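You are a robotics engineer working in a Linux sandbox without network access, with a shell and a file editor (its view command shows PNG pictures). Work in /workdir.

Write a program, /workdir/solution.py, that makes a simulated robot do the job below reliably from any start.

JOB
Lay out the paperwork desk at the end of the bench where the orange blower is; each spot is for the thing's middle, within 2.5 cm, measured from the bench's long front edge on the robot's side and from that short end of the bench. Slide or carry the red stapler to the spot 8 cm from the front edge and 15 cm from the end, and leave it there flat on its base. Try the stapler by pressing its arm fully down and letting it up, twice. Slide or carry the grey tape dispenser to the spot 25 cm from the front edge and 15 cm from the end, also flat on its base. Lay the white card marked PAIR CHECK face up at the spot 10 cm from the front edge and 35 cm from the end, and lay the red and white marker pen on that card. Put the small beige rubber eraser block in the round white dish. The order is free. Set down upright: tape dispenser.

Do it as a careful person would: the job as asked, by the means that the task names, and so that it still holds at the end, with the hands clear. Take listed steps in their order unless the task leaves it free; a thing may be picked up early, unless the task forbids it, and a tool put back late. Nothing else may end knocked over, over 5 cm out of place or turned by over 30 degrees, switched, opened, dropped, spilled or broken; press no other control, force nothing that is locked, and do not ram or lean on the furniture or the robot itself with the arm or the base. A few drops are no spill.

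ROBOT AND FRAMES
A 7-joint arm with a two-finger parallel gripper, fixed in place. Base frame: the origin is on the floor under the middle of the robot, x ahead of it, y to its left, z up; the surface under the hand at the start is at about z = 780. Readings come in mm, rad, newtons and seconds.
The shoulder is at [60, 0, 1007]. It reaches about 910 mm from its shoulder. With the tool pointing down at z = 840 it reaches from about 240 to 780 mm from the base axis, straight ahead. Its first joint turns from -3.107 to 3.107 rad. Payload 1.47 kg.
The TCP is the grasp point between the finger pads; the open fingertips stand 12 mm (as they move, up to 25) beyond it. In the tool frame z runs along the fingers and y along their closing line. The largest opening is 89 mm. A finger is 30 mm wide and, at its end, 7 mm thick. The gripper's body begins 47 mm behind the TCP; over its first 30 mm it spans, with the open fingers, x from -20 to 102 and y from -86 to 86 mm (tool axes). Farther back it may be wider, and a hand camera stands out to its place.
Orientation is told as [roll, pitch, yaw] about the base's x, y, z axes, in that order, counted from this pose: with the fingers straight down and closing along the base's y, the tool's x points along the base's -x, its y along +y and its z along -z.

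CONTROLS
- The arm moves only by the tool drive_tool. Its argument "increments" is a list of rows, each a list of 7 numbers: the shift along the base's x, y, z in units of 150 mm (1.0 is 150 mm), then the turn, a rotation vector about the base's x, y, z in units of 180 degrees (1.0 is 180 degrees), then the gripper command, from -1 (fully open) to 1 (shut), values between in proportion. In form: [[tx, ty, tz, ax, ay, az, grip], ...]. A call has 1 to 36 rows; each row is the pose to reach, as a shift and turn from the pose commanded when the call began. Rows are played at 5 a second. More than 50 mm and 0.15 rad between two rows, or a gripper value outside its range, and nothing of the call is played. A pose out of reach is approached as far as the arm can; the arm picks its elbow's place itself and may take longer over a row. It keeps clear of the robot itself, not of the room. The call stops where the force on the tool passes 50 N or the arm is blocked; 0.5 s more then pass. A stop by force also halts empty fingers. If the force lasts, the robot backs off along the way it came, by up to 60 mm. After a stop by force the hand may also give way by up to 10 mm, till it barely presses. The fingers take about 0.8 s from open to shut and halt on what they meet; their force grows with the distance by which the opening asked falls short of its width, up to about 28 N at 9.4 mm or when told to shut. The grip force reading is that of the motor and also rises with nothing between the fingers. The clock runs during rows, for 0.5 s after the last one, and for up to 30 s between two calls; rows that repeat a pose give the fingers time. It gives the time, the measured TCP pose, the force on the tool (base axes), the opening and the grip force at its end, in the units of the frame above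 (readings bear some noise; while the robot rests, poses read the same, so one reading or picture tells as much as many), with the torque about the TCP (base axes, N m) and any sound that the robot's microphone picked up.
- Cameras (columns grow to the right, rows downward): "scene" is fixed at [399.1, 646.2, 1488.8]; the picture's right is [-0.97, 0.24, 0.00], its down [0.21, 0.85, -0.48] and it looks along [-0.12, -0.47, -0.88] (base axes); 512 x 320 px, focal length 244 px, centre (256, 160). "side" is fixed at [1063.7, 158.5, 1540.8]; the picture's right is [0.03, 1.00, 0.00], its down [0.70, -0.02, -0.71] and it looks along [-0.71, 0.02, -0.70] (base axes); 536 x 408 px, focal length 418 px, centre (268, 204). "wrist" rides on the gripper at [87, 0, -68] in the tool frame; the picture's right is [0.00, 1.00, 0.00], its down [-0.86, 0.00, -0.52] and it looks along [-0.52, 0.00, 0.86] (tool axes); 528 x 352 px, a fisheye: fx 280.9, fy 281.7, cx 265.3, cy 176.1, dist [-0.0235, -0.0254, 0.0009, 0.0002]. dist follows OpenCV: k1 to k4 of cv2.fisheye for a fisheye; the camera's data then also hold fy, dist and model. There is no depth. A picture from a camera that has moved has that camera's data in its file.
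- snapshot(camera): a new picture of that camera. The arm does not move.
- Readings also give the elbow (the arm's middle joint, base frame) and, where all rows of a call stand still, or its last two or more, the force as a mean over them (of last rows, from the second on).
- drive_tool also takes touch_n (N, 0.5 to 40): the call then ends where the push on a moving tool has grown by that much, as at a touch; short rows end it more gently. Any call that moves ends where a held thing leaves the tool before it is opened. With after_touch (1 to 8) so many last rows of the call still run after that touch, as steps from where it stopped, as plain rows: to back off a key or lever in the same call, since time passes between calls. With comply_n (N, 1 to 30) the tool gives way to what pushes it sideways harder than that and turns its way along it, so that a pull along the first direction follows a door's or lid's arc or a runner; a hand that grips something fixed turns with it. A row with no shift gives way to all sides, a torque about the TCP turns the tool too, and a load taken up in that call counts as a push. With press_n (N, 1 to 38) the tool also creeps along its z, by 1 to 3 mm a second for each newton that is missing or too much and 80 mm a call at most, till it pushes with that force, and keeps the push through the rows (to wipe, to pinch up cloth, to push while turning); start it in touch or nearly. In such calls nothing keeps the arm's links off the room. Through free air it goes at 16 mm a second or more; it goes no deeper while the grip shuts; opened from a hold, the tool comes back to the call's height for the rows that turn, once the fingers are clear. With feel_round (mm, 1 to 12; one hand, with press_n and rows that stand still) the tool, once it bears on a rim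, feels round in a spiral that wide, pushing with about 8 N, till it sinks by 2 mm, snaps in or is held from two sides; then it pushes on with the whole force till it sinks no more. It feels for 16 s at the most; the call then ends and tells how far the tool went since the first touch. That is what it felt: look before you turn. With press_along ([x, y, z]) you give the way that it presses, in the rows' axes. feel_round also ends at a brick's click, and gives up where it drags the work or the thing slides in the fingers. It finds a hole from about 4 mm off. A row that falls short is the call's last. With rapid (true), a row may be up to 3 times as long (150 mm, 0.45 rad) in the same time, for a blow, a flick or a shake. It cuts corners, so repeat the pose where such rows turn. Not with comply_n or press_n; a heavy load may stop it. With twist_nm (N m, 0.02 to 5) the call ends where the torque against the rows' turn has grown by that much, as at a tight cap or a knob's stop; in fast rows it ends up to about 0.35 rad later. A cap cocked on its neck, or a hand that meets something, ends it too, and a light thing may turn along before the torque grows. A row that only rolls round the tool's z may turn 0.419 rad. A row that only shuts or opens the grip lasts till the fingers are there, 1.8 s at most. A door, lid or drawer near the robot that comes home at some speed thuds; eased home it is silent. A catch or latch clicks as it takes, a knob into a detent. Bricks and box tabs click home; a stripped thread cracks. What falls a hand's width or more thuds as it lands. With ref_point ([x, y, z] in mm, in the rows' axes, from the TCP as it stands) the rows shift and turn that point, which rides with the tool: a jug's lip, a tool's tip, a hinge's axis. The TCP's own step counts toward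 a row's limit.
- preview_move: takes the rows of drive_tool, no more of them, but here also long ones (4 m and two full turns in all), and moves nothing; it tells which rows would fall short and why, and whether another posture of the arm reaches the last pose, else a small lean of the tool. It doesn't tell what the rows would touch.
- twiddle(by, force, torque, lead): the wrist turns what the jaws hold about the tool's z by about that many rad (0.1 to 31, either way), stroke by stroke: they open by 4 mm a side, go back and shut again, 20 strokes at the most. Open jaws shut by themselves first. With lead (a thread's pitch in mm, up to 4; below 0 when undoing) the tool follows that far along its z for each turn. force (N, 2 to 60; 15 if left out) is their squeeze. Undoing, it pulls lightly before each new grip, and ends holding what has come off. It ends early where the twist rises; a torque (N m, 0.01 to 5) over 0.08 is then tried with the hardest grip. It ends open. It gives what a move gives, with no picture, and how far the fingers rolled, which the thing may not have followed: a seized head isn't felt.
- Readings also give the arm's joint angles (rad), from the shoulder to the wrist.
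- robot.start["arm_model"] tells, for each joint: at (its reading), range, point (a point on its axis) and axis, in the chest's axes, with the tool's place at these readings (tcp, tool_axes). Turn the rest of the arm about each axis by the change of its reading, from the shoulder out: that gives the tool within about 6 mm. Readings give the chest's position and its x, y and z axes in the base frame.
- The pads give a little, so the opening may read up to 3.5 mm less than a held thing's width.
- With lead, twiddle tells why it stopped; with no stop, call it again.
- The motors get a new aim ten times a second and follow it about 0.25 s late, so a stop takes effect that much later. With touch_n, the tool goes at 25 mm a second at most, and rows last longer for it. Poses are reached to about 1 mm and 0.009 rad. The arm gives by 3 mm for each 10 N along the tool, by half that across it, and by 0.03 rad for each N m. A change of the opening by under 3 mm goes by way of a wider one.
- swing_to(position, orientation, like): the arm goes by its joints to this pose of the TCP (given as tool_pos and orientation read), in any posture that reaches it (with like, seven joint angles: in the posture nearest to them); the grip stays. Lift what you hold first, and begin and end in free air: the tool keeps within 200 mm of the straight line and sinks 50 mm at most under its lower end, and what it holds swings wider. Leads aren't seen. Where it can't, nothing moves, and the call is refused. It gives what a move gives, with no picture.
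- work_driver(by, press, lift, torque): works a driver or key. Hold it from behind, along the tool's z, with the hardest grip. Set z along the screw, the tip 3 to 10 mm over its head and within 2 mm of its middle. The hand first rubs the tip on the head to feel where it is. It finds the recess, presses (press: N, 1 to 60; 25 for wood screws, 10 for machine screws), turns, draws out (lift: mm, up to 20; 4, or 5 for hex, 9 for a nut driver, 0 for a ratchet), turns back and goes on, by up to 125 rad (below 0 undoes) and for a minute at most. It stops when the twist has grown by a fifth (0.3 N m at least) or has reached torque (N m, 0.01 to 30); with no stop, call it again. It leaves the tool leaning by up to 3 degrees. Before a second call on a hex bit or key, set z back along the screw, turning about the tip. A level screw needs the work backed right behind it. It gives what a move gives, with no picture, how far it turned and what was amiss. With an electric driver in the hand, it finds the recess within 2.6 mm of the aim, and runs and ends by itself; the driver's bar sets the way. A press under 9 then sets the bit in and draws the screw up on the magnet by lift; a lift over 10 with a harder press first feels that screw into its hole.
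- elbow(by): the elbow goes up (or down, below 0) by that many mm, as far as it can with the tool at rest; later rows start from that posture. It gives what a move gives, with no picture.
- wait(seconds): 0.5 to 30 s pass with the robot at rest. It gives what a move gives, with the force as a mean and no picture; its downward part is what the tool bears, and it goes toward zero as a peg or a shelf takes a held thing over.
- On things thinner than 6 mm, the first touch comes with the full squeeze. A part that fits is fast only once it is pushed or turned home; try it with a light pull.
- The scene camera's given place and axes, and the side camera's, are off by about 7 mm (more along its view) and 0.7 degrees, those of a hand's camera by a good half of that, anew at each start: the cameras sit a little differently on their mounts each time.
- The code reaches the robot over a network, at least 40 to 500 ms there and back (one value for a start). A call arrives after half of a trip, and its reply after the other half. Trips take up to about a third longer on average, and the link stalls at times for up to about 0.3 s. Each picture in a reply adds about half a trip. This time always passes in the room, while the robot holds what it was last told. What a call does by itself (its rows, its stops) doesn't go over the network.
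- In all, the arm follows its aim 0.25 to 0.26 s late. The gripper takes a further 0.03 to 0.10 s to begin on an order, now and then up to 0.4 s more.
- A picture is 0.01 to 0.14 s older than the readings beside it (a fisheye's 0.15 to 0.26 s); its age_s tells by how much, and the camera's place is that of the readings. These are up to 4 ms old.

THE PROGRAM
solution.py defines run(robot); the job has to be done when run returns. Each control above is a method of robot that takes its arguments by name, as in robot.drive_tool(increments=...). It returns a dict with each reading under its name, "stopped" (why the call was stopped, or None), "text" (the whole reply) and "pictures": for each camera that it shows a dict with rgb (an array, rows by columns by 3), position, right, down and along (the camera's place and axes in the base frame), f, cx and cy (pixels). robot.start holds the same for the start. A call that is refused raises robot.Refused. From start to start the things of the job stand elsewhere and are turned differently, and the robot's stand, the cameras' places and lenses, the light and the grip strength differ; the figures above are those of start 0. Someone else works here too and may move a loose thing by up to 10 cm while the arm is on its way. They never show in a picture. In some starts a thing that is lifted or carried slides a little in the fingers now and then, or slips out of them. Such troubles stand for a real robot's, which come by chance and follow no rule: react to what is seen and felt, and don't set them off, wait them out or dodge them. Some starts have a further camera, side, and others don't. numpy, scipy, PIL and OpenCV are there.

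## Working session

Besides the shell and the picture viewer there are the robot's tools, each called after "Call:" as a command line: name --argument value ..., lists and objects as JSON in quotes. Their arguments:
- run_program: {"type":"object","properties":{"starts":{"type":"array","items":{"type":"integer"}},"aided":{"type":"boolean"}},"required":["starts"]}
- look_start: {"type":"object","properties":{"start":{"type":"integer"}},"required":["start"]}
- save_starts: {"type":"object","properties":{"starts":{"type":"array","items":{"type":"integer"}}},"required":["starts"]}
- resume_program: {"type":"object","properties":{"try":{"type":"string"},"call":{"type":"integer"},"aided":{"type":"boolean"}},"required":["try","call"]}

Start 0 reads:
clock: 0.0
tool_pos: [247.1, 278.7, 1038.5]
orientation: [0.0, 0.0, 0.0]
force: [0.1, 0.1, -0.7]
torque: [-0.01, -0.01, 0.0]
gripper_width: 88.6
grip_force: 0.3
joint angles: [0.981, -0.49, -0.002, 2.297, 0.0, 1.333, -2.162]
elbow: [8.1, -75.3, 1289.6]
chest position: [-0.2, -0.0, 1006.9]
chest axes: [[1.0, 0.0004, 0.0], [-0.0004, 1.0, 0.0], [0.0, 0.0, 1.0]]
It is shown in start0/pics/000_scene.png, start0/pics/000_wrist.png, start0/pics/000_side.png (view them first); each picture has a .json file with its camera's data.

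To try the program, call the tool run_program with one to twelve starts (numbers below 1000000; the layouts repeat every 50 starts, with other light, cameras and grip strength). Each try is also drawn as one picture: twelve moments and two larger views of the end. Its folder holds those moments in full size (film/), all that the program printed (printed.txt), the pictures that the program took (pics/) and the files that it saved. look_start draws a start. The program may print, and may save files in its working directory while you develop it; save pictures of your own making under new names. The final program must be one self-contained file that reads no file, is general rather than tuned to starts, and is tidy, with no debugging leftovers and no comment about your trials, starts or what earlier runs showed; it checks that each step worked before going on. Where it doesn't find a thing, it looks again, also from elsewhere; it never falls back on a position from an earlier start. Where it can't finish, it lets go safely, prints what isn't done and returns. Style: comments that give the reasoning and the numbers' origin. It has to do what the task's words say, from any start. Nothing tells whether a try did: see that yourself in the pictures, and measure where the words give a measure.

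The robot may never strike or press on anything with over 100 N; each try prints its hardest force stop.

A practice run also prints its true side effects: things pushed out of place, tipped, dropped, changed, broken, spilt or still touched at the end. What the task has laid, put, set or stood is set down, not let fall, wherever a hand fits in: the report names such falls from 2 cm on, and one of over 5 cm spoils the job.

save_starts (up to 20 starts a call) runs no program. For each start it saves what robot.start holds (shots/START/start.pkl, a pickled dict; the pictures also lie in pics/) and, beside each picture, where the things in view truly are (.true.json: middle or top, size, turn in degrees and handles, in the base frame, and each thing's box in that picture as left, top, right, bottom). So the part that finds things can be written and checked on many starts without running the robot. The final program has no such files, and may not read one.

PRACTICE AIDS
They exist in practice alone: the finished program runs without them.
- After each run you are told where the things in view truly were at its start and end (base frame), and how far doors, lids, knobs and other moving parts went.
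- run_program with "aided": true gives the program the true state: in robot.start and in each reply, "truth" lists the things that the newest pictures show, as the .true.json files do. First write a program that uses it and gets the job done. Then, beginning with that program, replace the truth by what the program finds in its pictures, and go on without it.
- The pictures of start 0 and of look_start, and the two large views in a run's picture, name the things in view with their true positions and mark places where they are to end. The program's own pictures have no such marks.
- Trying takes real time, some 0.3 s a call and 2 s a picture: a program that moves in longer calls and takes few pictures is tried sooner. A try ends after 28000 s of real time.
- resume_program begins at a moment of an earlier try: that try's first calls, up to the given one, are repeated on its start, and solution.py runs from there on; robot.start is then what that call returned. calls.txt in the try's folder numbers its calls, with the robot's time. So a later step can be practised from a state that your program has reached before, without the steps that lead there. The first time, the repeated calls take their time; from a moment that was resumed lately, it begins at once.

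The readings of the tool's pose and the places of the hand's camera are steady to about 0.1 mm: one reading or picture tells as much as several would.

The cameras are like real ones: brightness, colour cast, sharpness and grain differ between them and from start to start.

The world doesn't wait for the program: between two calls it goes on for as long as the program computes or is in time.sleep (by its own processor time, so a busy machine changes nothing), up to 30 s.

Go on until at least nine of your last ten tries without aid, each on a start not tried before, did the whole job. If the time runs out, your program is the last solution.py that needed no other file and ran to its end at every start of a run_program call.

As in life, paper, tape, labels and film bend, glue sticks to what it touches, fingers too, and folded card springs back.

```bash
cd /workdir; ls -laR . | head -50; cat start0/pics/*.json; nproc; free -g; python3 -c "import cv2, numpy, scipy; print(cv2.__version__, numpy.__version__, scipy.__version__)"; pip list 2>/dev/null
```

```text
.:
total 16
drwxr-xr-x  4 agent agent 4096 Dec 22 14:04 .
drwxr-xr-x 22 root  root  4096 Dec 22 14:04 ..
drwxr-xr-x  2 agent agent 4096 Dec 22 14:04 pics
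drwxr-xr-x  3 agent agent 4096 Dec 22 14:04 start0

./pics:
total 8
drwxr-xr-x 2 agent agent 4096 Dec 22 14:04 .
drwxr-xr-x 4 agent agent 4096 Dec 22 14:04 ..

./start0:
total 12
drwxr-xr-x 3 agent agent 4096 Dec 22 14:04 .
drwxr-xr-x 4 agent agent 4096 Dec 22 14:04 ..
drwxr-xr-x 2 agent agent 4096 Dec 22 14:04 pics

./start0/pics:
total 816
drwxr-xr-x 2 agent agent   4096 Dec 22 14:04 .
drwxr-xr-x 3 agent agent   4096 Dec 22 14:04 ..
-rw-r--r-- 1 agent agent    194 Jan  1  1970 000_scene.json
-rw-r--r-- 1 agent agent 245059 Jan  1  1970 000_scene.png
-rw-r--r-- 1 agent agent    194 Jan  1  1970 000_side.json
-rw-r--r-- 1 agent agent 310388 Jan  1  1970 000_side.png
-rw-r--r-- 1 agent agent    270 Jan  1  1970 000_wrist.json
-rw-r--r-- 1 agent agent 257407 Jan  1  1970 000_wrist.png
{"position": [399.1, 646.2, 1488.8], "right": [-0.9698, 0.2438, 0.0], "down": [0.2139, 0.851, -0.4796], "along": [-0.1169, -0.4652, -0.8775], "f": 244.4, "cx": 256.0, "cy": 160.0, "age_s": 0.12}{"position": [1063.7, 158.5, 1540.8], "right": [0.0275, 0.9996, 0.0], "down": [0.7037, -0.0194, -0.7102], "along": [-0.7099, 0.0195, -0.704], "f": 418.1, "cx": 268.0, "cy": 204.0, "age_s": 0.06}{"position": [160.7, 278.7, 1106.1], "right": [-0.0013, 1.0, 0.0006], "down": [0.8562, 0.0008, 0.5168], "along": [0.5168, 0.0012, -0.8562], "f": 280.9, "cx": 265.3, "cy": 176.1, "fy": 281.7, "dist": [-0.0235, -0.0254, 0.0009, 0.0002], "model": "fisheye", "age_s": 0.165}2
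               total        used        free      shared  buff/cache   available
Mem:               3           0           3           0           0           3
Swap:              0           0           0
4.12.0 2.3.5 1.16.1
```

View /workdir/start0/pics/000_scene.png

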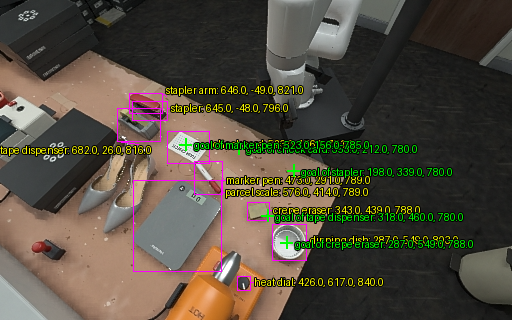

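View /workdir/start0/pics/000_wrist.png

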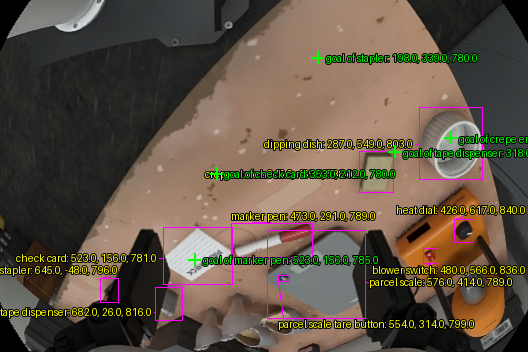

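View /workdir/start0/pics/000_side.png

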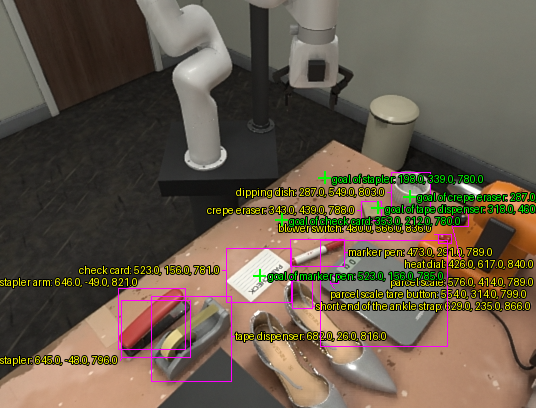

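Call:
save_starts --starts '[0,1,2,3,4,5,6,7,8,9,10,11,12,13,14,15,16,17,18,19]'

```text
shots/0: start.pkl, pics/000_scene.true.json, pics/000_wrist.true.json, pics/000_side.true.json
shots/1: start.pkl, pics/000_scene.true.json, pics/000_wrist.true.json, pics/000_side.true.json
shots/2: start.pkl, pics/000_scene.true.json, pics/000_wrist.true.json, pics/000_side.true.json
shots/3: start.pkl, pics/000_scene.true.json, pics/000_wrist.true.json, pics/000_side.true.json
shots/4: start.pkl, pics/000_scene.true.json, pics/000_wrist.true.json, pics/000_side.true.json
shots/5: start.pkl, pics/000_scene.true.json, pics/000_wrist.true.json, pics/000_side.true.json
shots/6: start.pkl, pics/000_scene.true.json, pics/000_wrist.true.json, pics/000_side.true.json
shots/7: start.pkl, pics/000_scene.true.json, pics/000_wrist.true.json, pics/000_side.true.json
shots/8: start.pkl, pics/000_scene.true.json, pics/000_wrist.true.json, pics/000_side.true.json
shots/9: start.pkl, pics/000_scene.true.json, pics/000_wrist.true.json, pics/000_side.true.json
shots/10: start.pkl, pics/000_scene.true.json, pics/000_wrist.true.json, pics/000_side.true.json
shots/11: start.pkl, pics/000_scene.true.json, pics/000_wrist.true.json, pics/000_side.true.json
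shots/12: start.pkl, pics/000_scene.true.json, pics/000_wrist.true.json, pics/000_side.true.json
shots/13: start.pkl, pics/000_scene.true.json, pics/000_wrist.true.json, pics/000_side.true.json
shots/14: start.pkl, pics/000_scene.true.json, pics/000_wrist.true.json, pics/000_side.true.json
shots/15: start.pkl, pics/000_scene.true.json, pics/000_wrist.true.json, pics/000_side.true.json
shots/16: start.pkl, pics/000_scene.true.json, pics/000_wrist.true.json, pics/000_side.true.json
shots/17: start.pkl, pics/000_scene.true.json, pics/000_wrist.true.json, pics/000_side.true.json
shots/18: start.pkl, pics/000_scene.true.json, pics/000_wrist.true.json, pics/000_side.true.json
shots/19: start.pkl, pics/000_scene.true.json, pics/000_wrist.true.json, pics/000_side.true.json
```

```bash
cd /workdir; ls -R shots/0 shots/1; cat shots/0/pics/000_scene.true.json; echo; python3 -c "
import pickle
d=pickle.load(open('shots/0/start.pkl','rb'))
for k,v in d.items():
    if k=='pictures':
        for c,p in v.items(): print(c,{a:(b if a!='rgb' else b.shape) for a,b in p.items()})
    else: print(k,':',v)
"
```

```text
shots/0:
pics
start.pkl

shots/0/pics:
000_scene.json
000_scene.png
000_scene.true.json
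000_side.json
000_side.png
000_side.true.json
000_wrist.json
000_wrist.png
000_wrist.true.json

shots/1:
pics
start.pkl

shots/1/pics:
000_scene.json
000_scene.png
000_scene.true.json
000_side.json
000_side.png
000_side.true.json
000_wrist.json
000_wrist.png
000_wrist.true.json
{"time_s": 0.0, "things": [{"name": "stapler", "centre": [645.0, -48.0, 796.0], "size": [150.0, 38.0, 32.0], "yaw": -45.0, "tilt": 0, "foot_top_z": [780.0, 812.0], "box": [132, 101, 167, 120]}, {"name": "bench end", "top": [325.0, 340.0, 780.0], "size": [400.0, 310.0], "yaw": -45.0}, {"name": "stapler arm", "centre": [646.0, -49.0, 821.0], "handles": [[617.0, -20.0, 836.0]], "moves": "turns", "axis": [-0.71, -0.71, 0.0], "pivot": [687.0, -90.0, 804.0], "now": -0.0, "shut_open": [0.0, 9.0], "box": [129, 93, 162, 113]}, {"name": "tape dispenser", "centre": [682.0, 26.0, 816.0], "size": [150.0, 58.0, 72.0], "yaw": -45.0, "tilt": 0, "foot_top_z": [780.0, 852.0], "box": [117, 108, 160, 141]}, {"name": "check card", "centre": [523.0, 156.0, 781.0], "size": [127.0, 76.0, 2.0], "yaw": -45.0, "tilt": 0, "foot_top_z": [780.0, 782.0], "box": [167, 131, 209, 163]}, {"name": "marker pen", "centre": [473.0, 291.0, 789.0], "size": [135.0, 20.0, 18.0], "yaw": 115.0, "tilt": 0, "foot_top_z": [780.0, 798.0], "box": [194, 161, 222, 194]}, {"name": "crepe eraser", "centre": [343.0, 439.0, 788.0], "size": [56.0, 40.0, 16.0], "yaw": 1.0, "tilt": 0, "foot_top_z": [780.0, 796.0], "box": [247, 202, 269, 220]}, {"name": "dip dish", "top": [287.0, 549.0, 788.0], "size": [58.0, 58.0], "yaw": -40.0}, {"name": "dipping dish", "centre": [287.0, 549.0, 803.0], "size": [90.0, 88.0, 46.0], "yaw": -40.0, "tilt": 0, "foot_top_z": [780.0, 826.0], "box": [272, 224, 306, 260]}, {"name": "parcel scale tare button", "centre": [554.0, 314.0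, 799.0], "handles": [[554.0, 314.0, 801.0]], "moves": "slides", "axis": [0.0, 0.0, -1.0], "now": -0.0, "shut_open": [0.0, 2.0]}, {"name": "short end of the ankle strap", "centre": [629.0, 235.0, 866.0], "corners": [[645.0, 253.0, 839.0], [645.0, 253.0, 839.0], [621.0, 220.0, 892.0], [622.0, 215.0, 890.0]], "top_z": 892.0}, {"name": "blower switch", "centre": [480.0, 566.0, 836.0], "handles": [[485.0, 571.0, 841.0]], "moves": "turns", "axis": [-0.71, 0.71, 0.0], "pivot": [481.0, 566.0, 834.0], "now": -12.0, "shut_open": [-12.0, 12.0]}, {"name": "heat dial", "centre": [426.0, 617.0, 840.0], "handles": [[426.0, 617.0, 841.0]], "moves": "turns", "axis": [0.0, 0.0, -1.0], "pivot": [426.0, 617.0, 832.0], "now": -45.0, "shut_open": [-45.0, 45.0], "box": [237, 276, 250, 290]}, {"name": "parcel scale", "centre": [576.0, 414.0, 789.0], "size": [170.0, 220.0, 18.0], "yaw": -45.0, "tilt": 0, "foot_top_z": [780.0, 798.0], "box": [133, 180, 221, 271]}]}
stopped : None
text : clock: 0.0
tool_pos: [247.1, 278.7, 1038.5]
orientation: [0.0, 0.0, 0.0]
force: [0.1, 0.1, -0.7]
torque: [-0.01, -0.01, 0.0]
gripper_width: 88.6
grip_force: 0.3
joint angles: [0.981, -0.49, -0.002, 2.297, 0.0, 1.333, -2.162]
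elbow: [8.1, -75.3, 1289.6]
chest position: [-0.2, -0.0, 1006.9]
chest axes: [[1.0, 0.0004, 0.0], [-0.0004, 1.0, 0.0], [0.0, 0.0, 1.0]]
clock : 0.0
tool_pos : [247.1, 278.7, 1038.5]
orientation : [0.0, 0.0, 0.0]
force : [0.1, 0.1, -0.7]
torque : [-0.01, -0.01, 0.0]
gripper_width : 88.6
grip_force : 0.3
joint angles : [0.981, -0.49, -0.002, 2.297, 0.0, 1.333, -2.162]
elbow : [8.1, -75.3, 1289.6]
chest position : [-0.2, -0.0, 1006.9]
chest axes : [[1.0, 0.0004, 0.0], [-0.0004, 1.0, 0.0], [0.0, 0.0, 1.0]]
scene {'position': array([ 399.1,  646.2, 1488.8]), 'right': array([-0.9698,  0.2438,  0.    ]), 'down': array([ 0.2139,  0.851 , -0.4796]), 'along': array([-0.1169, -0.4652, -0.8775]), 'f': 244.4, 'cx': 256.0, 'cy': 160.0, 'age_s': 0.12, 'rgb': (320, 512, 3)}
wrist {'position': array([ 160.7,  278.7, 1106.1]), 'right': array([-1.3e-03,  1.0e+00,  6.0e-04]), 'down': array([8.562e-01, 8.000e-04, 5.168e-01]), 'along': array([ 0.5168,  0.0012, -0.8562]), 'f': 280.9, 'cx': 265.3, 'cy': 176.1, 'fy': 281.7, 'dist': array([-0.0235, -0.0254,  0.0009,  0.0002]), 'model': 'fisheye', 'age_s': 0.165, 'rgb': (352, 528, 3)}
side {'position': array([1063.7,  158.5, 1540.8]), 'right': array([0.0275, 0.9996, 0.    ]), 'down': array([ 0.7037, -0.0194, -0.7102]), 'along': array([-0.7099,  0.0195, -0.704 ]), 'f': 418.1, 'cx': 268.0, 'cy': 204.0, 'age_s': 0.06, 'rgb': (408, 536, 3)}
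arm_model : {'at': [0.9814, -0.48991, -0.00157, 2.2972, -0.00087, 1.3343, -2.16176], 'range': [[-3.05433, 3.05433], [-2.02458, 2.05949], [-3.05433, 3.05433], [-0.05236, 3.15905], [-3.05433, 3.05433], [-1.65806, 3.10669], [-3.05433, 3.05433]], 'point': [[60.0, 0.0, 0.0], [60.0, 0.0, 0.0], [-16.6, -114.6, 258.5], [9.2, -76.2, 283.2], [204.7, 215.5, 278.3], [204.7, 215.5, 278.3], [247.1, 278.6, 181.3]], 'axis': [[0.0, 0.0, 1.0], [-0.8313, 0.5559, 0.0], [-0.2616, -0.3912, 0.8824], [-0.8305, 0.557, 0.0007], [0.5413, 0.8075, -0.2343], [-0.8306, 0.5568, -0.0001], [0.0001, 0.0, -1.0]], 'slides': [False, False, False, False, False, False, False], 'tcp': [247.1, 278.6, 31.5], 'tool_axes': [[-1.0, -0.0004, -0.0001], [-0.0004, 1.0, 0.0], [0.0001, 0.0, -1.0]]}
```

Call:
save_starts --starts '[20,21,22,23,24,25,26,27,28,29]'

```text
shots/20: start.pkl, pics/000_scene.true.json, pics/000_wrist.true.json, pics/000_side.true.json
shots/21: start.pkl, pics/000_scene.true.json, pics/000_wrist.true.json, pics/000_side.true.json
shots/22: start.pkl, pics/000_scene.true.json, pics/000_wrist.true.json, pics/000_side.true.json
shots/23: start.pkl, pics/000_scene.true.json, pics/000_wrist.true.json, pics/000_side.true.json
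shots/24: start.pkl, pics/000_scene.true.json, pics/000_wrist.true.json, pics/000_side.true.json
shots/25: start.pkl, pics/000_scene.true.json, pics/000_wrist.true.json, pics/000_side.true.json
shots/26: start.pkl, pics/000_scene.true.json, pics/000_wrist.true.json, pics/000_side.true.json
shots/27: start.pkl, pics/000_scene.true.json, pics/000_wrist.true.json, pics/000_side.true.json
shots/28: start.pkl, pics/000_scene.true.json, pics/000_wrist.true.json, pics/000_side.true.json
shots/29: start.pkl, pics/000_scene.true.json, pics/000_wrist.true.json, pics/000_side.true.json
```

```bash
cd /workdir; mkdir -p dev view; cat > dev/common.py <<'E'
import pickle, json, numpy as np, cv2, glob, os
def load(s):
    return pickle.load(open(f'/workdir/shots/{s}/start.pkl','rb'))
def truth(s):
    T={}
    for f in sorted(glob.glob(f'/workdir/shots/{s}/pics/*.true.json')):
        for t in json.load(open(f))['things']:
            T.setdefault(t['name'],t)
    return T
def save(name,rgb):
    cv2.imwrite('/workdir/view/'+name, np.ascontiguousarray(rgb[...,::-1]) if rgb.ndim==3 else rgb)
def grid(ims,cols):
    h=max(i.shape[0] for i in ims); w=max(i.shape[1] for i in ims)
    rows=(len(ims)+cols-1)//cols
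    out=np.zeros((rows*h,cols*w,3),np.uint8)
    for k,i in enumerate(ims):
        if i.ndim==2: i=np.dstack([i]*3)
        out[k//cols*h:k//cols*h+i.shape[0],k%cols*w:k%cols*w+i.shape[1]]=i
    return out
E
cd dev; python3 -c "
from common import *
for s in range(30):
    d=load(s);T=truth(s)
    b=T.get('bench end')
    a=np.radians(b['yaw']);R=np.array([[np.cos(a),-np.sin(a)],[np.sin(a),np.cos(a)]])
    o=np.array(b['top'][:2])
    print(s,d['tool_pos'],list(d['pictures']),b['top'],b['size'],b['yaw'],np.round(R.T@(-o)),np.round(d['pictures']['scene']['position']),d['pictures']['scene']['f'])
    print('    ',end='')
    for n in ['stapler','tape dispenser','check card','marker pen','crepe eraser','dipping dish','parcel scale','heat dial']:
        if n in T:
            t=T[n];p=R.T@(np.array(t['centre'][:2])-o)
            print(n[:5],np.round(p).astype(int),round(t.get('yaw',0)-b['yaw']),end=' | ')
    print()
"; python3 -c "
from common import *
for c in ['scene','wrist']:
    save(c+'_a.png',grid([load(s)['pictures'][c]['rgb'] for s in range(12)],3))
"
```

```text
0 [247.1, 278.7, 1038.5] ['scene', 'wrist', 'side'] [325.0, 340.0, 780.0] [400.0, 310.0] -45.0 [  11. -470.] [ 399.  646. 1489.] 244.4
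    stapl [501 -48] 0 | tape  [474  30] 0 | check [270  10] 0 | marke [139  70] 160 | crepe [-57  83] 46 | dippi [-175  121] 5 | parce [125 230] 0 | heat  [-124  267] 45 | 
1 [154.8, 446.8, 1060.8] ['scene', 'wrist', 'side'] [325.0, 340.0, 780.0] [400.0, 310.0] -45.0 [  11. -470.] [ 404. -644. 1332.] 223.7
    stapl [337  71] 0 | tape  [462   8] 0 | check [270  10] 0 | marke [129  60] 167 | crepe [-27 113] 46 | dippi [-146   98] 133 | heat  [-124  267] 45 | 
2 [389.8, 35.6, 1090.8] ['scene', 'wrist', 'side'] [325.0, 340.0, 780.0] [400.0, 310.0] -45.0 [  11. -470.] [ 398.  497. 1489.] 221.8
    stapl [448 -62] 0 | tape  [499  25] 0 | check [270  10] 0 | marke [171  75] -6 | crepe [-64  35] 3 | 
3 [361.1, 299.5, 1102.5] ['scene', 'wrist', 'side'] [325.0, 340.0, 780.0] [400.0, 310.0] -45.0 [  11. -470.] [ 398. -494. 1490.] 242.1
    stapl [412 -57] 0 | tape  [496  35] 0 | check [224  -2] 0 | marke [110  59] 0 | crepe [ -1 116] -84 | dippi [-165  115] 73 | parce [125 230] 0 | heat  [-124  267] 45 | 
4 [341.3, 192.4, 1116.5] ['scene', 'wrist', 'side'] [325.0, 340.0, 780.0] [400.0, 310.0] -45.0 [  11. -470.] [ 226. -645. 1334.] 181.5
    stapl [ 457 -149] 0 | tape  [469 -29] 0 | check [270  10] 0 | marke [76 60] 148 | crepe [-188   91] -106 | dippi [-83 152] -133 | 
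5 [381.9, 373.2, 1105.0] ['scene', 'wrist', 'side'] [325.0, 340.0, 780.0] [400.0, 310.0] -45.0 [  11. -470.] [ 399. -493. 1332.] 238.5
    stapl [399 -92] 0 | tape  [426  43] 0 | check [234  36] 0 | marke [84 59] 166 | crepe [-48 148] -39 | dippi [-180  180] 0 | parce [125 230] 0 | heat  [-124  267] 45 | 
6 [388.7, 49.8, 1140.5] ['scene', 'wrist', 'side'] [325.0, 340.0, 780.0] [400.0, 310.0] -45.0 [  11. -470.] [ 401.  497. 1488.] 202.3
    stapl [ 366 -135] 0 | tape  [449  29] 0 | check [293  27] 0 | marke [91 46] 175 | crepe [-72  37] 131 | 
7 [445.2, -7.6, 1060.3] ['scene', 'wrist', 'side'] [325.0, 410.0, 780.0] [400.0, 310.0] -45.0 [  60. -520.] [ 224.  498. 1329.] 171.6
    stapl [ 360 -136] 0 | tape  [505 -37] 0 | check [204  -1] 0 | marke [110  60] 0 | crepe [-58  89] 219 | 
8 [345.5, 407.1, 1107.7] ['scene', 'wrist', 'side'] [290.0, 304.0, 780.0] [400.0, 310.0] -45.0 [  10. -420.] [ 397.  645. 1330.] 236.9
    stapl [207 -70] 0 | tape  [427 -30] 0 | check [270  10] 0 | marke [80 47] 183 | crepe [-53 161] 202 | dippi [-197  118] -93 | parce [125 230] 0 | heat  [-125  268] 45 | 
9 [421.3, -45.9, 1142.7] ['scene', 'wrist', 'side'] [290.0, 304.0, 780.0] [400.0, 310.0] -45.0 [  10. -420.] [  56.  648. 1490.] 175.5
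    stapl [ 457 -115] 0 | tape  [423 -31] 0 | check [237  -8] 0 | marke [146  55] 171 | crepe [ 25 -10] -86 | 
10 [362.0, -96.5, 1101.7] ['scene', 'wrist', 'side'] [360.0, 375.0, 780.0] [400.0, 310.0] -45.0 [  11. -520.] [ 224.  498. 1329.] 171.6
    stapl [ 488 -129] 0 | tape  [448  43] 0 | check [276  -4] 0 | marke [110  61] 0 | crepe [-55  62] 88 | 
11 [418.7, 4.8, 1062.0] ['scene', 'wrist', 'side'] [325.0, 340.0, 780.0] [400.0, 310.0] -45.0 [  11. -470.] [ 225. -644. 1334.] 213.9
    stapl [303  86] 0 | tape  [516 -47] 0 | check [270  10] 0 | marke [134  64] 165 | crepe [ 70 -23] 125 | 
12 [419.4, 330.7, 1038.6] ['scene', 'wrist', 'side'] [396.0, 339.0, 780.0] [400.0, 310.0] -45.0 [ -40. -520.] [ 222. -493. 1332.] 244.7
    stapl [417 -51] 0 | tape  [422  40] 0 | check [214  -1] 0 | marke [ 8 72] -90 | crepe [77 16] 28 | dippi [-119  168] 97 | parce [124 231] 0 | heat  [-125  268] 45 | 
13 [246.6, 396.3, 1108.5] ['scene', 'wrist', 'side'] [290.0, 375.0, 780.0] [400.0, 310.0] -45.0 [  60. -470.] [ 404. -644. 1492.] 193.3
    stapl [353  60] 0 | tape  [515   0] 0 | check [327  -8] 0 | marke [110  59] 0 | crepe [-21 124] 186 | dippi [-136  127] -103 | parce [125 230] 0 | heat  [-125  268] 45 | 
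14 [195.8, 417.2, 1055.4] ['scene', 'wrist', 'side'] [325.0, 340.0, 780.0] [400.0, 310.0] -45.0 [  11. -470.] [ 400.  646. 1489.] 248.0
    stapl [ 328 -103] 0 | tape  [497  19] 0 | check [342  29] 0 | marke [110  59] 0 | crepe [-10 180] 0 | dippi [-91  69] 68 | heat  [-124  267] 45 | 
15 [312.8, 340.9, 1145.2] ['scene', 'wrist', 'side'] [325.0, 339.0, 780.0] [400.0, 310.0] -45.0 [  10. -470.] [  54.  497. 1330.] 179.3
    stapl [ 368 -107] 0 | tape  [342 -28] 0 | check [360  59] 0 | marke [128  77] 193 | crepe [-152   91] -8 | dippi [-180  180] 0 | parce [124 231] 0 | heat  [-125  268] 45 | 
16 [368.7, 131.8, 1128.1] ['scene', 'wrist', 'side'] [360.0, 375.0, 780.0] [400.0, 310.0] -45.0 [  11. -520.] [  50.  496. 1489.] 223.8
    stapl [ 400 -140] 0 | tape  [553  -6] 0 | check [208  -6] 0 | marke [146  64] 183 | crepe [-161   31] 12 | 
17 [156.1, 362.3, 1043.3] ['scene', 'wrist', 'side'] [360.0, 375.0, 780.0] [400.0, 310.0] -45.0 [  11. -520.] [  51.  646. 1489.] 199.3
    stapl [ 251 -117] 0 | tape  [496  56] 0 | check [330  25] 0 | marke [103  73] 188 | crepe [ -9 180] 0 | dippi [-113  140] 68 | 
18 [113.9, 451.6, 1129.2] ['scene', 'wrist', 'side'] [290.0, 375.0, 780.0] [400.0, 310.0] -45.0 [  60. -470.] [ 218.  646. 1489.] 207.1
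    stapl [501 -88] 0 | tape  [410  33] 0 | check [257  -8] 0 | marke [110  60] 0 | crepe [65  6] 20 | dippi [-193  122] -55 | heat  [-125  268] 45 | 
19 [210.9, 287.3, 1099.9] ['scene', 'wrist', 'side'] [325.0, 340.0, 780.0] [400.0, 310.0] -45.0 [  11. -470.] [ 404. -494. 1332.] 196.5
    stapl [ 455 -101] 0 | tape  [491  21] 0 | check [334   7] 0 | marke [110  59] 0 | crepe [-65 148] -26 | dippi [-86  48] 185 | 
20 [340.7, 242.3, 1139.6] ['scene', 'wrist', 'side'] [396.0, 340.0, 780.0] [400.0, 310.0] -45.0 [ -40. -520.] [  54. -495. 1491.] 228.3
    stapl [ 211 -103] 0 | tape  [453  13] 0 | check [270  10] 0 | marke [64 66] -7 | crepe [-75 188] 10 | dippi [-131   60] 52 | 
21 [381.3, 83.9, 1143.3] ['scene', 'wrist', 'side'] [325.0, 340.0, 780.0] [400.0, 310.0] -45.0 [  11. -470.] [  54.  645. 1331.] 231.5
    stapl [ 449 -108] 0 | tape  [445 -44] 0 | check [346  42] 0 | marke [110  59] 0 | crepe [-64 158] -45 | 
22 [235.1, 425.0, 1118.8] ['scene', 'wrist', 'side'] [361.0, 304.0, 780.0] [400.0, 310.0] -45.0 [ -40. -470.] [ 402.  645. 1330.] 173.9
    stapl [ 351 -141] 0 | tape  [368 -36] 0 | check [215   0] 0 | marke [74 28] -12 | crepe [-110  158] -119 | dippi [-141   54] -7 | heat  [-125  268] 45 | 
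23 [448.5, -36.8, 1107.4] ['scene', 'wrist', 'side'] [290.0, 375.0, 780.0] [400.0, 310.0] -45.0 [  60. -470.] [  54.  497. 1330.] 176.4
    stapl [254 -59] 0 | tape  [483  16] 0 | check [305  16] 0 | marke [110  60] 0 | crepe [-8 77] 215 | 
24 [409.0, 343.3, 1082.3] ['scene', 'wrist', 'side'] [325.0, 339.0, 780.0] [400.0, 310.0] -45.0 [  10. -470.] [  55.  500. 1330.] 183.4
    stapl [420  34] 0 | tape  [481 -42] 0 | check [269  11] 0 | marke [114  28] 2 | crepe [ 42 -35] 7 | dippi [-161   99] 83 | parce [124 231] 0 | heat  [-125  268] 45 | 
25 [375.6, -111.4, 1079.0] ['scene', 'wrist', 'side'] [361.0, 304.0, 780.0] [400.0, 310.0] -45.0 [ -40. -470.] [  51.  644. 1330.] 205.1
    stapl [ 297 -140] 0 | tape  [520 -35] 0 | check [270  10] 0 | marke [110  60] 0 | crepe [-45 107] -80 | 
26 [373.8, 108.4, 1073.8] ['scene', 'wrist', 'side'] [325.0, 340.0, 780.0] [400.0, 310.0] -45.0 [  11. -470.] [ 221. -493. 1333.] 250.0
    stapl [396  78] 0 | tape  [501 -37] 0 | check [237  -9] 0 | marke [110  59] 0 | crepe [-32  46] 75 | 
27 [401.9, 351.9, 1064.7] ['scene', 'wrist', 'side'] [325.0, 339.0, 780.0] [400.0, 310.0] -45.0 [  10. -470.] [  53.  496. 1329.] 200.3
    stapl [ 481 -120] 0 | tape  [467 -45] 0 | check [378  35] 0 | marke [110  60] 0 | crepe [ 98 -25] 222 | dippi [-124  100] 65 | parce [124 231] 0 | heat  [-125  268] 45 | 
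28 [387.8, 52.4, 1126.2] ['scene', 'wrist', 'side'] [325.0, 340.0, 780.0] [400.0, 310.0] -45.0 [  11. -470.] [ 221. -492. 1333.] 252.0
    stapl [ 351 -128] 0 | tape  [443  20] 0 | check [270  10] 0 | marke [139  72] 170 | crepe [-146   84] 100 | 
29 [393.7, 186.6, 1072.4] ['scene', 'wrist', 'side'] [360.0, 375.0, 780.0] [400.0, 310.0] -45.0 [  11. -520.] [ 397. -494. 1332.] 205.9
    stapl [475 -52] 0 | tape  [458   8] 0 | check [228  -8] 0 | marke [84 43] 180 | crepe [-85 148] -122 | parce [125 230] 0 | 
```

View /workdir/view/scene_a.png

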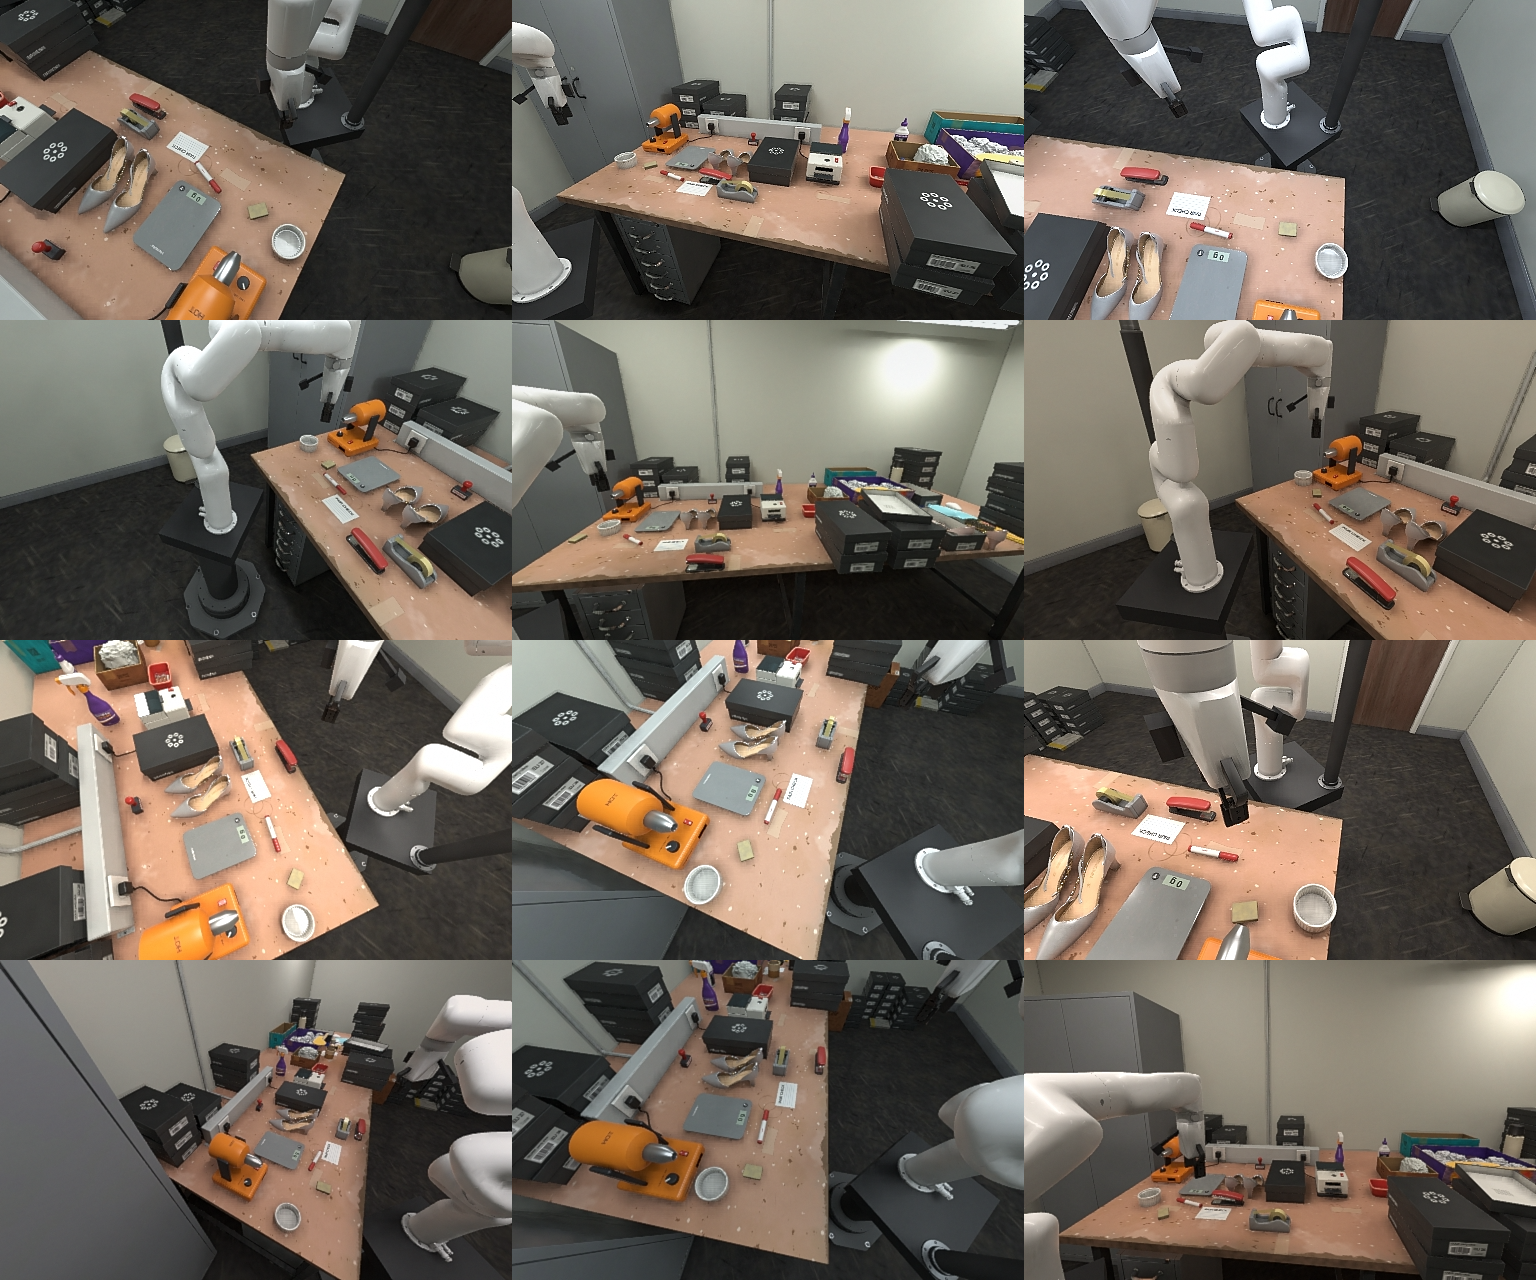

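View /workdir/view/wrist_a.png

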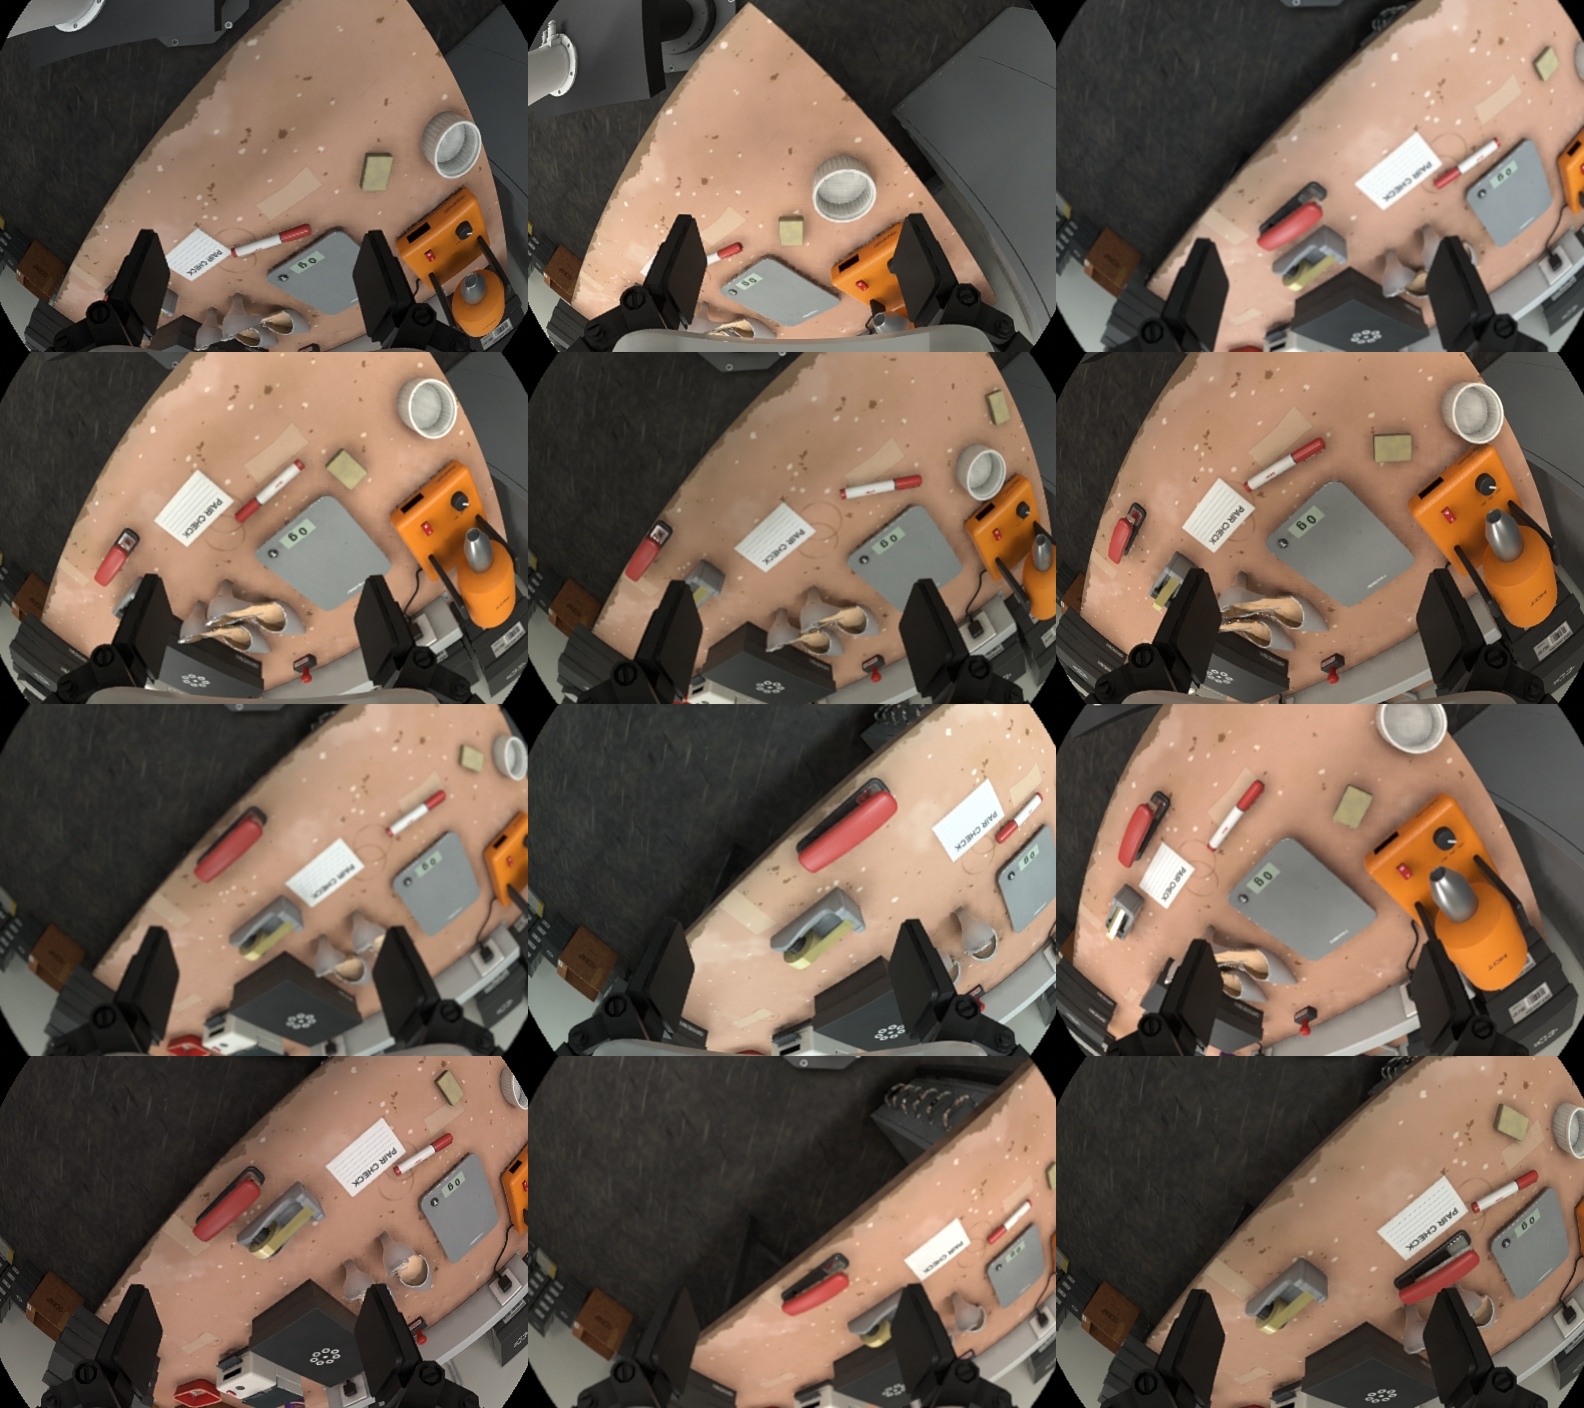

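```bash
cd /workdir/dev; python3 -c "
from common import *
np.set_printoptions(suppress=True,linewidth=200)
for s in range(0,30):
    d=load(s);w=d['pictures']['wrist']
    R0=np.diag([-1,1,-1.])
    print(s,np.round(d['joint angles'],2),d['orientation'],np.round(R0@(w['position']-d['tool_pos'])),np.round(R0@w['along'],2),w['f'],w['rgb'].shape[:2],d['chest position'][2],d['gripper_width'])
"
cat > /workdir/solution.py <<'E'
import numpy as np, pickle
from scipy.spatial.transform import Rotation as Rot
R0=np.diag([-1.,1,-1])
def ori(yaw,tilt=0):
    return Rot.from_euler('z',yaw,degrees=True).as_matrix()@Rot.from_euler('y',tilt,degrees=True).as_matrix()@R0
class A:
    def __init__(s,r): s.r=r; s.st=r.start; s.g=-1; s.log=[]
    def pose(s): return np.array(s.st['tool_pos']), Rot.from_euler('xyz',s.st['orientation']).as_matrix()@R0
    def move(s,p,R,g=None,step=45,**k):
        if g is not None: s.g=g
        p0,Ra=s.pose(); d=np.array(p)-p0; rv=Rot.from_matrix(R@Ra.T).as_rotvec()
        n=int(max(1,np.ceil(np.linalg.norm(d)/step),np.ceil(np.linalg.norm(rv)/0.14)))
        rows=[[*(d*i/n/150),*(rv*i/n/np.pi),s.g] for i in range(1,n+1)]
        s.st=s.r.drive_tool(increments=rows,**k); print(s.st['text'],list(s.st.get('pictures',{})),'\n'); return s.st
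    def snap(s,c='wrist'):
        o=s.r.snapshot(camera=c); s.log.append(o); return o
def run(robot):
    a=A(robot)
    T={t['name']:t for t in robot.start['truth']}
    b=np.array(T['bench end']['top'][:2]); U=np.array([1,-1])/2**.5; V=np.array([1,1])/2**.5
    C=b-240*U-170*V
    W=lambda u,v,z:np.array([*(C+u*U+v*V),z])
    print(robot.preview_move(increments=[[4,-1.5,-1.6,0,0,-0.25,-1]]))
    a.move(W(200,150,1080),ori(-45))
    o=a.snap(); print({k:v for k,v in o.items() if k not in('pictures','truth')})
    for u,v,z,yaw,t in [(150,150,1080,-45,30),(400,150,1080,-45,30),(620,150,1050,-45,30),(620,150,1050,-135,30),(400,150,1080,-135,30),(150,150,1080,-135,30),(150,150,1080,-225,30),(450,150,1080,-225,30)]:
        a.move(W(u,v,z),ori(yaw,t)); a.snap()
    for n in ['stapler','tape dispenser']:
        c=T[n]['centre']
        a.move([c[0],c[1],1000],ori(-225)); a.move([c[0],c[1],1000],ori(-135)); a.move([c[0],c[1],930],ori(-135)); a.snap()
        a.move([c[0],c[1],930],ori(-45)); a.snap(); a.move([c[0],c[1],1000],ori(-135))
    a.move(W(400,100,950),ori(-135)); a.move(W(400,100,900),ori(-180)); a.snap('side');a.snap('scene')
    a.move(W(400,100,900),ori(-180),g=0); a.snap('side');a.snap('wrist')
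    a.move(W(400,100,900),ori(-180),g=1); a.snap('side');a.snap('wrist')
    pickle.dump(a.log,open('log.pkl','wb'))
E
```

```text
0 [ 0.98 -0.49 -0.    2.3   0.    1.33 -2.16] [0.0, 0.0, 0.0] [ 86.   0. -68.] [-0.52  0.    0.86] 280.9 (352, 528) 1006.9 88.6
1 [ 1.35 -0.08  0.01  1.86  0.    1.36 -1.78] [0.0, 0.0, 0.0] [ 87.   0. -67.] [-0.52  0.    0.86] 280.9 (352, 528) 1006.9 88.7
2 [ 1.32 -0.82 -0.76  2.11 -0.53  1.68 -2.46] [0.0, 0.0, 0.001] [ 86.  -0. -68.] [-0.52  0.    0.86] 280.9 (352, 528) 1007.0 88.8
3 [ 0.76 -0.18  0.02  1.84  0.    1.48 -2.36] [0.0, 0.0, 0.0] [ 86.  -0. -68.] [-0.52 -0.    0.86] 280.9 (352, 528) 1007.0 89.0
4 [ 1.68 -0.68 -0.7   2.02 -0.42  1.66 -2.09] [0.0, 0.0, 0.0] [ 87.   0. -68.] [-0.52  0.    0.86] 280.9 (352, 528) 1006.9 88.8
5 [ 0.86  0.06  0.    1.57  0.    1.51 -2.28] [0.0, 0.0, 0.0] [ 87.  -0. -68.] [-0.52 -0.    0.86] 280.9 (352, 528) 1007.0 88.7
6 [ 1.4  -0.76 -0.73  1.94 -0.49  1.79 -2.44] [0.0, 0.0, 0.0] [ 86.   0. -68.] [-0.52  0.    0.86] 280.9 (352, 528) 1007.0 88.5
7 [ 1.37 -0.77 -0.97  2.05 -0.61  1.59 -2.59] [0.0, 0.0, 0.0] [ 88.   0. -68.] [-0.52  0.    0.86] 280.9 (352, 528) 1007.0 89.1
8 [ 0.95  0.08  0.01  1.54  0.    1.52 -2.18] [0.0, 0.0, 0.0] [ 86.  -0. -68.] [-0.52 -0.    0.86] 280.9 (352, 528) 1007.1 88.5
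9 [-1.56 -0.77  0.85  1.84  0.57  1.82  2.43] [0.0, 0.0, 0.0] [ 86.  -0. -68.] [-0.52 -0.    0.86] 280.9 (352, 528) 1007.0 88.6
10 [-1.75 -1.03  0.76  2.08  0.66  1.87  2.06] [0.0, 0.0, 0.002] [ 87.  -1. -68.] [-0.52  0.    0.86] 280.9 (352, 528) 1007.1 88.7
11 [ 1.34 -0.83 -0.88  2.12 -0.61  1.62 -2.52] [0.0, 0.0, 0.0] [ 87.  -0. -68.] [-0.52  0.    0.86] 280.9 (352, 528) 1007.2 89.0
12 [ 0.71  0.03  0.03  1.8  -0.    1.31 -2.4 ] [0.0, 0.0, 0.0] [ 87.  -0. -68.] [-0.52  0.    0.86] 280.9 (352, 528) 1006.9 88.6
13 [ 1.13 -0.13  0.    1.78  0.    1.49 -2.01] [0.0, 0.0, 0.0] [ 86.   0. -68.] [-0.52  0.    0.86] 280.9 (352, 528) 1007.1 88.7
14 [ 1.24 -0.14  0.01  1.94  0.    1.34 -1.89] [0.0, 0.0, 0.0] [ 87.   0. -68.] [-0.52  0.    0.86] 280.9 (352, 528) 1006.9 88.8
15 [ 0.93 -0.15  0.    1.69  0.    1.6  -2.21] [0.0, 0.0, 0.0] [ 86.  -0. -68.] [-0.52  0.    0.86] 280.9 (352, 528) 1007.1 88.6
16 [ 1.22 -0.57 -0.55  2.   -0.29  1.64 -2.42] [0.0, 0.0, 0.0] [ 86.  -1. -68.] [-0.52 -0.    0.86] 280.9 (352, 528) 1007.0 88.9
17 [ 1.31 -0.35  0.    2.18  0.    1.32 -1.83] [0.0, 0.0, 0.0] [ 87.   0. -67.] [-0.52  0.    0.86] 280.9 (352, 528) 1007.1 88.8
18 [ 1.44 -0.06  0.    1.64  0.    1.56 -1.69] [0.0, 0.0, 0.0] [ 86.  -0. -68.] [-0.52  0.    0.86] 280.9 (352, 528) 1007.0 88.8
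19 [ 1.08 -0.51  0.01  2.14  0.    1.52 -2.06] [0.0, 0.0, 0.0] [ 87.  -0. -68.] [-0.52 -0.    0.86] 280.9 (352, 528) 1007.0 88.8
20 [ 0.77 -0.33 -0.04  1.88 -0.01  1.59 -2.42] [0.0, 0.0, 0.0] [ 87.  -0. -68.] [-0.52 -0.    0.86] 280.9 (352, 528) 1006.8 88.8
21 [ 1.48 -0.75 -0.72  1.93 -0.48  1.79 -2.35] [0.0, 0.0, 0.0] [ 87.  -0. -68.] [-0.52 -0.    0.86] 280.9 (352, 528) 1006.8 89.0
22 [ 1.17 -0.05  0.01  1.66  0.    1.53 -1.96] [0.0, 0.0, 0.0] [ 86.  -1. -68.] [-0.52 -0.    0.86] 280.9 (352, 528) 1006.9 88.8
23 [-1.59 -0.77  0.96  1.89  0.62  1.73  2.46] [0.0, 0.0, 0.0] [ 86.  -0. -67.] [-0.52  0.    0.86] 280.9 (352, 528) 1007.1 88.8
24 [ 0.75  0.04  0.03  1.66 -0.    1.44 -2.36] [0.0, 0.0, 0.0] [ 87.  -0. -68.] [-0.52  0.    0.86] 280.9 (352, 528) 1007.1 88.9
25 [-1.47 -0.78  0.75  2.15  0.5   1.61  2.28] [0.0, 0.0, 0.0] [ 86.   1. -68.] [-0.52  0.    0.86] 280.9 (352, 528) 1007.1 88.7
26 [ 1.35 -0.72 -0.7   2.18 -0.44  1.56 -2.35] [0.0, 0.0, 0.0] [ 86.   0. -68.] [-0.52 -0.    0.86] 280.9 (352, 528) 1007.2 88.4
27 [ 0.78  0.04  0.03  1.72 -0.    1.39 -2.34] [0.0, 0.0, 0.0] [ 87.   0. -68.] [-0.52 -0.    0.86] 280.9 (352, 528) 1007.1 88.9
28 [ 1.37 -0.77 -0.73  2.   -0.49  1.75 -2.44] [0.0, 0.0, 0.0] [ 86.   0. -68.] [-0.52  0.    0.86] 280.9 (352, 528) 1007.0 88.7
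29 [ 1.15 -0.39 -0.52  2.06 -0.19  1.42 -2.45] [0.0, 0.0, 0.0] [ 87.   0. -68.] [-0.52 -0.    0.86] 280.9 (352, 528) 1007.0 88.9
```

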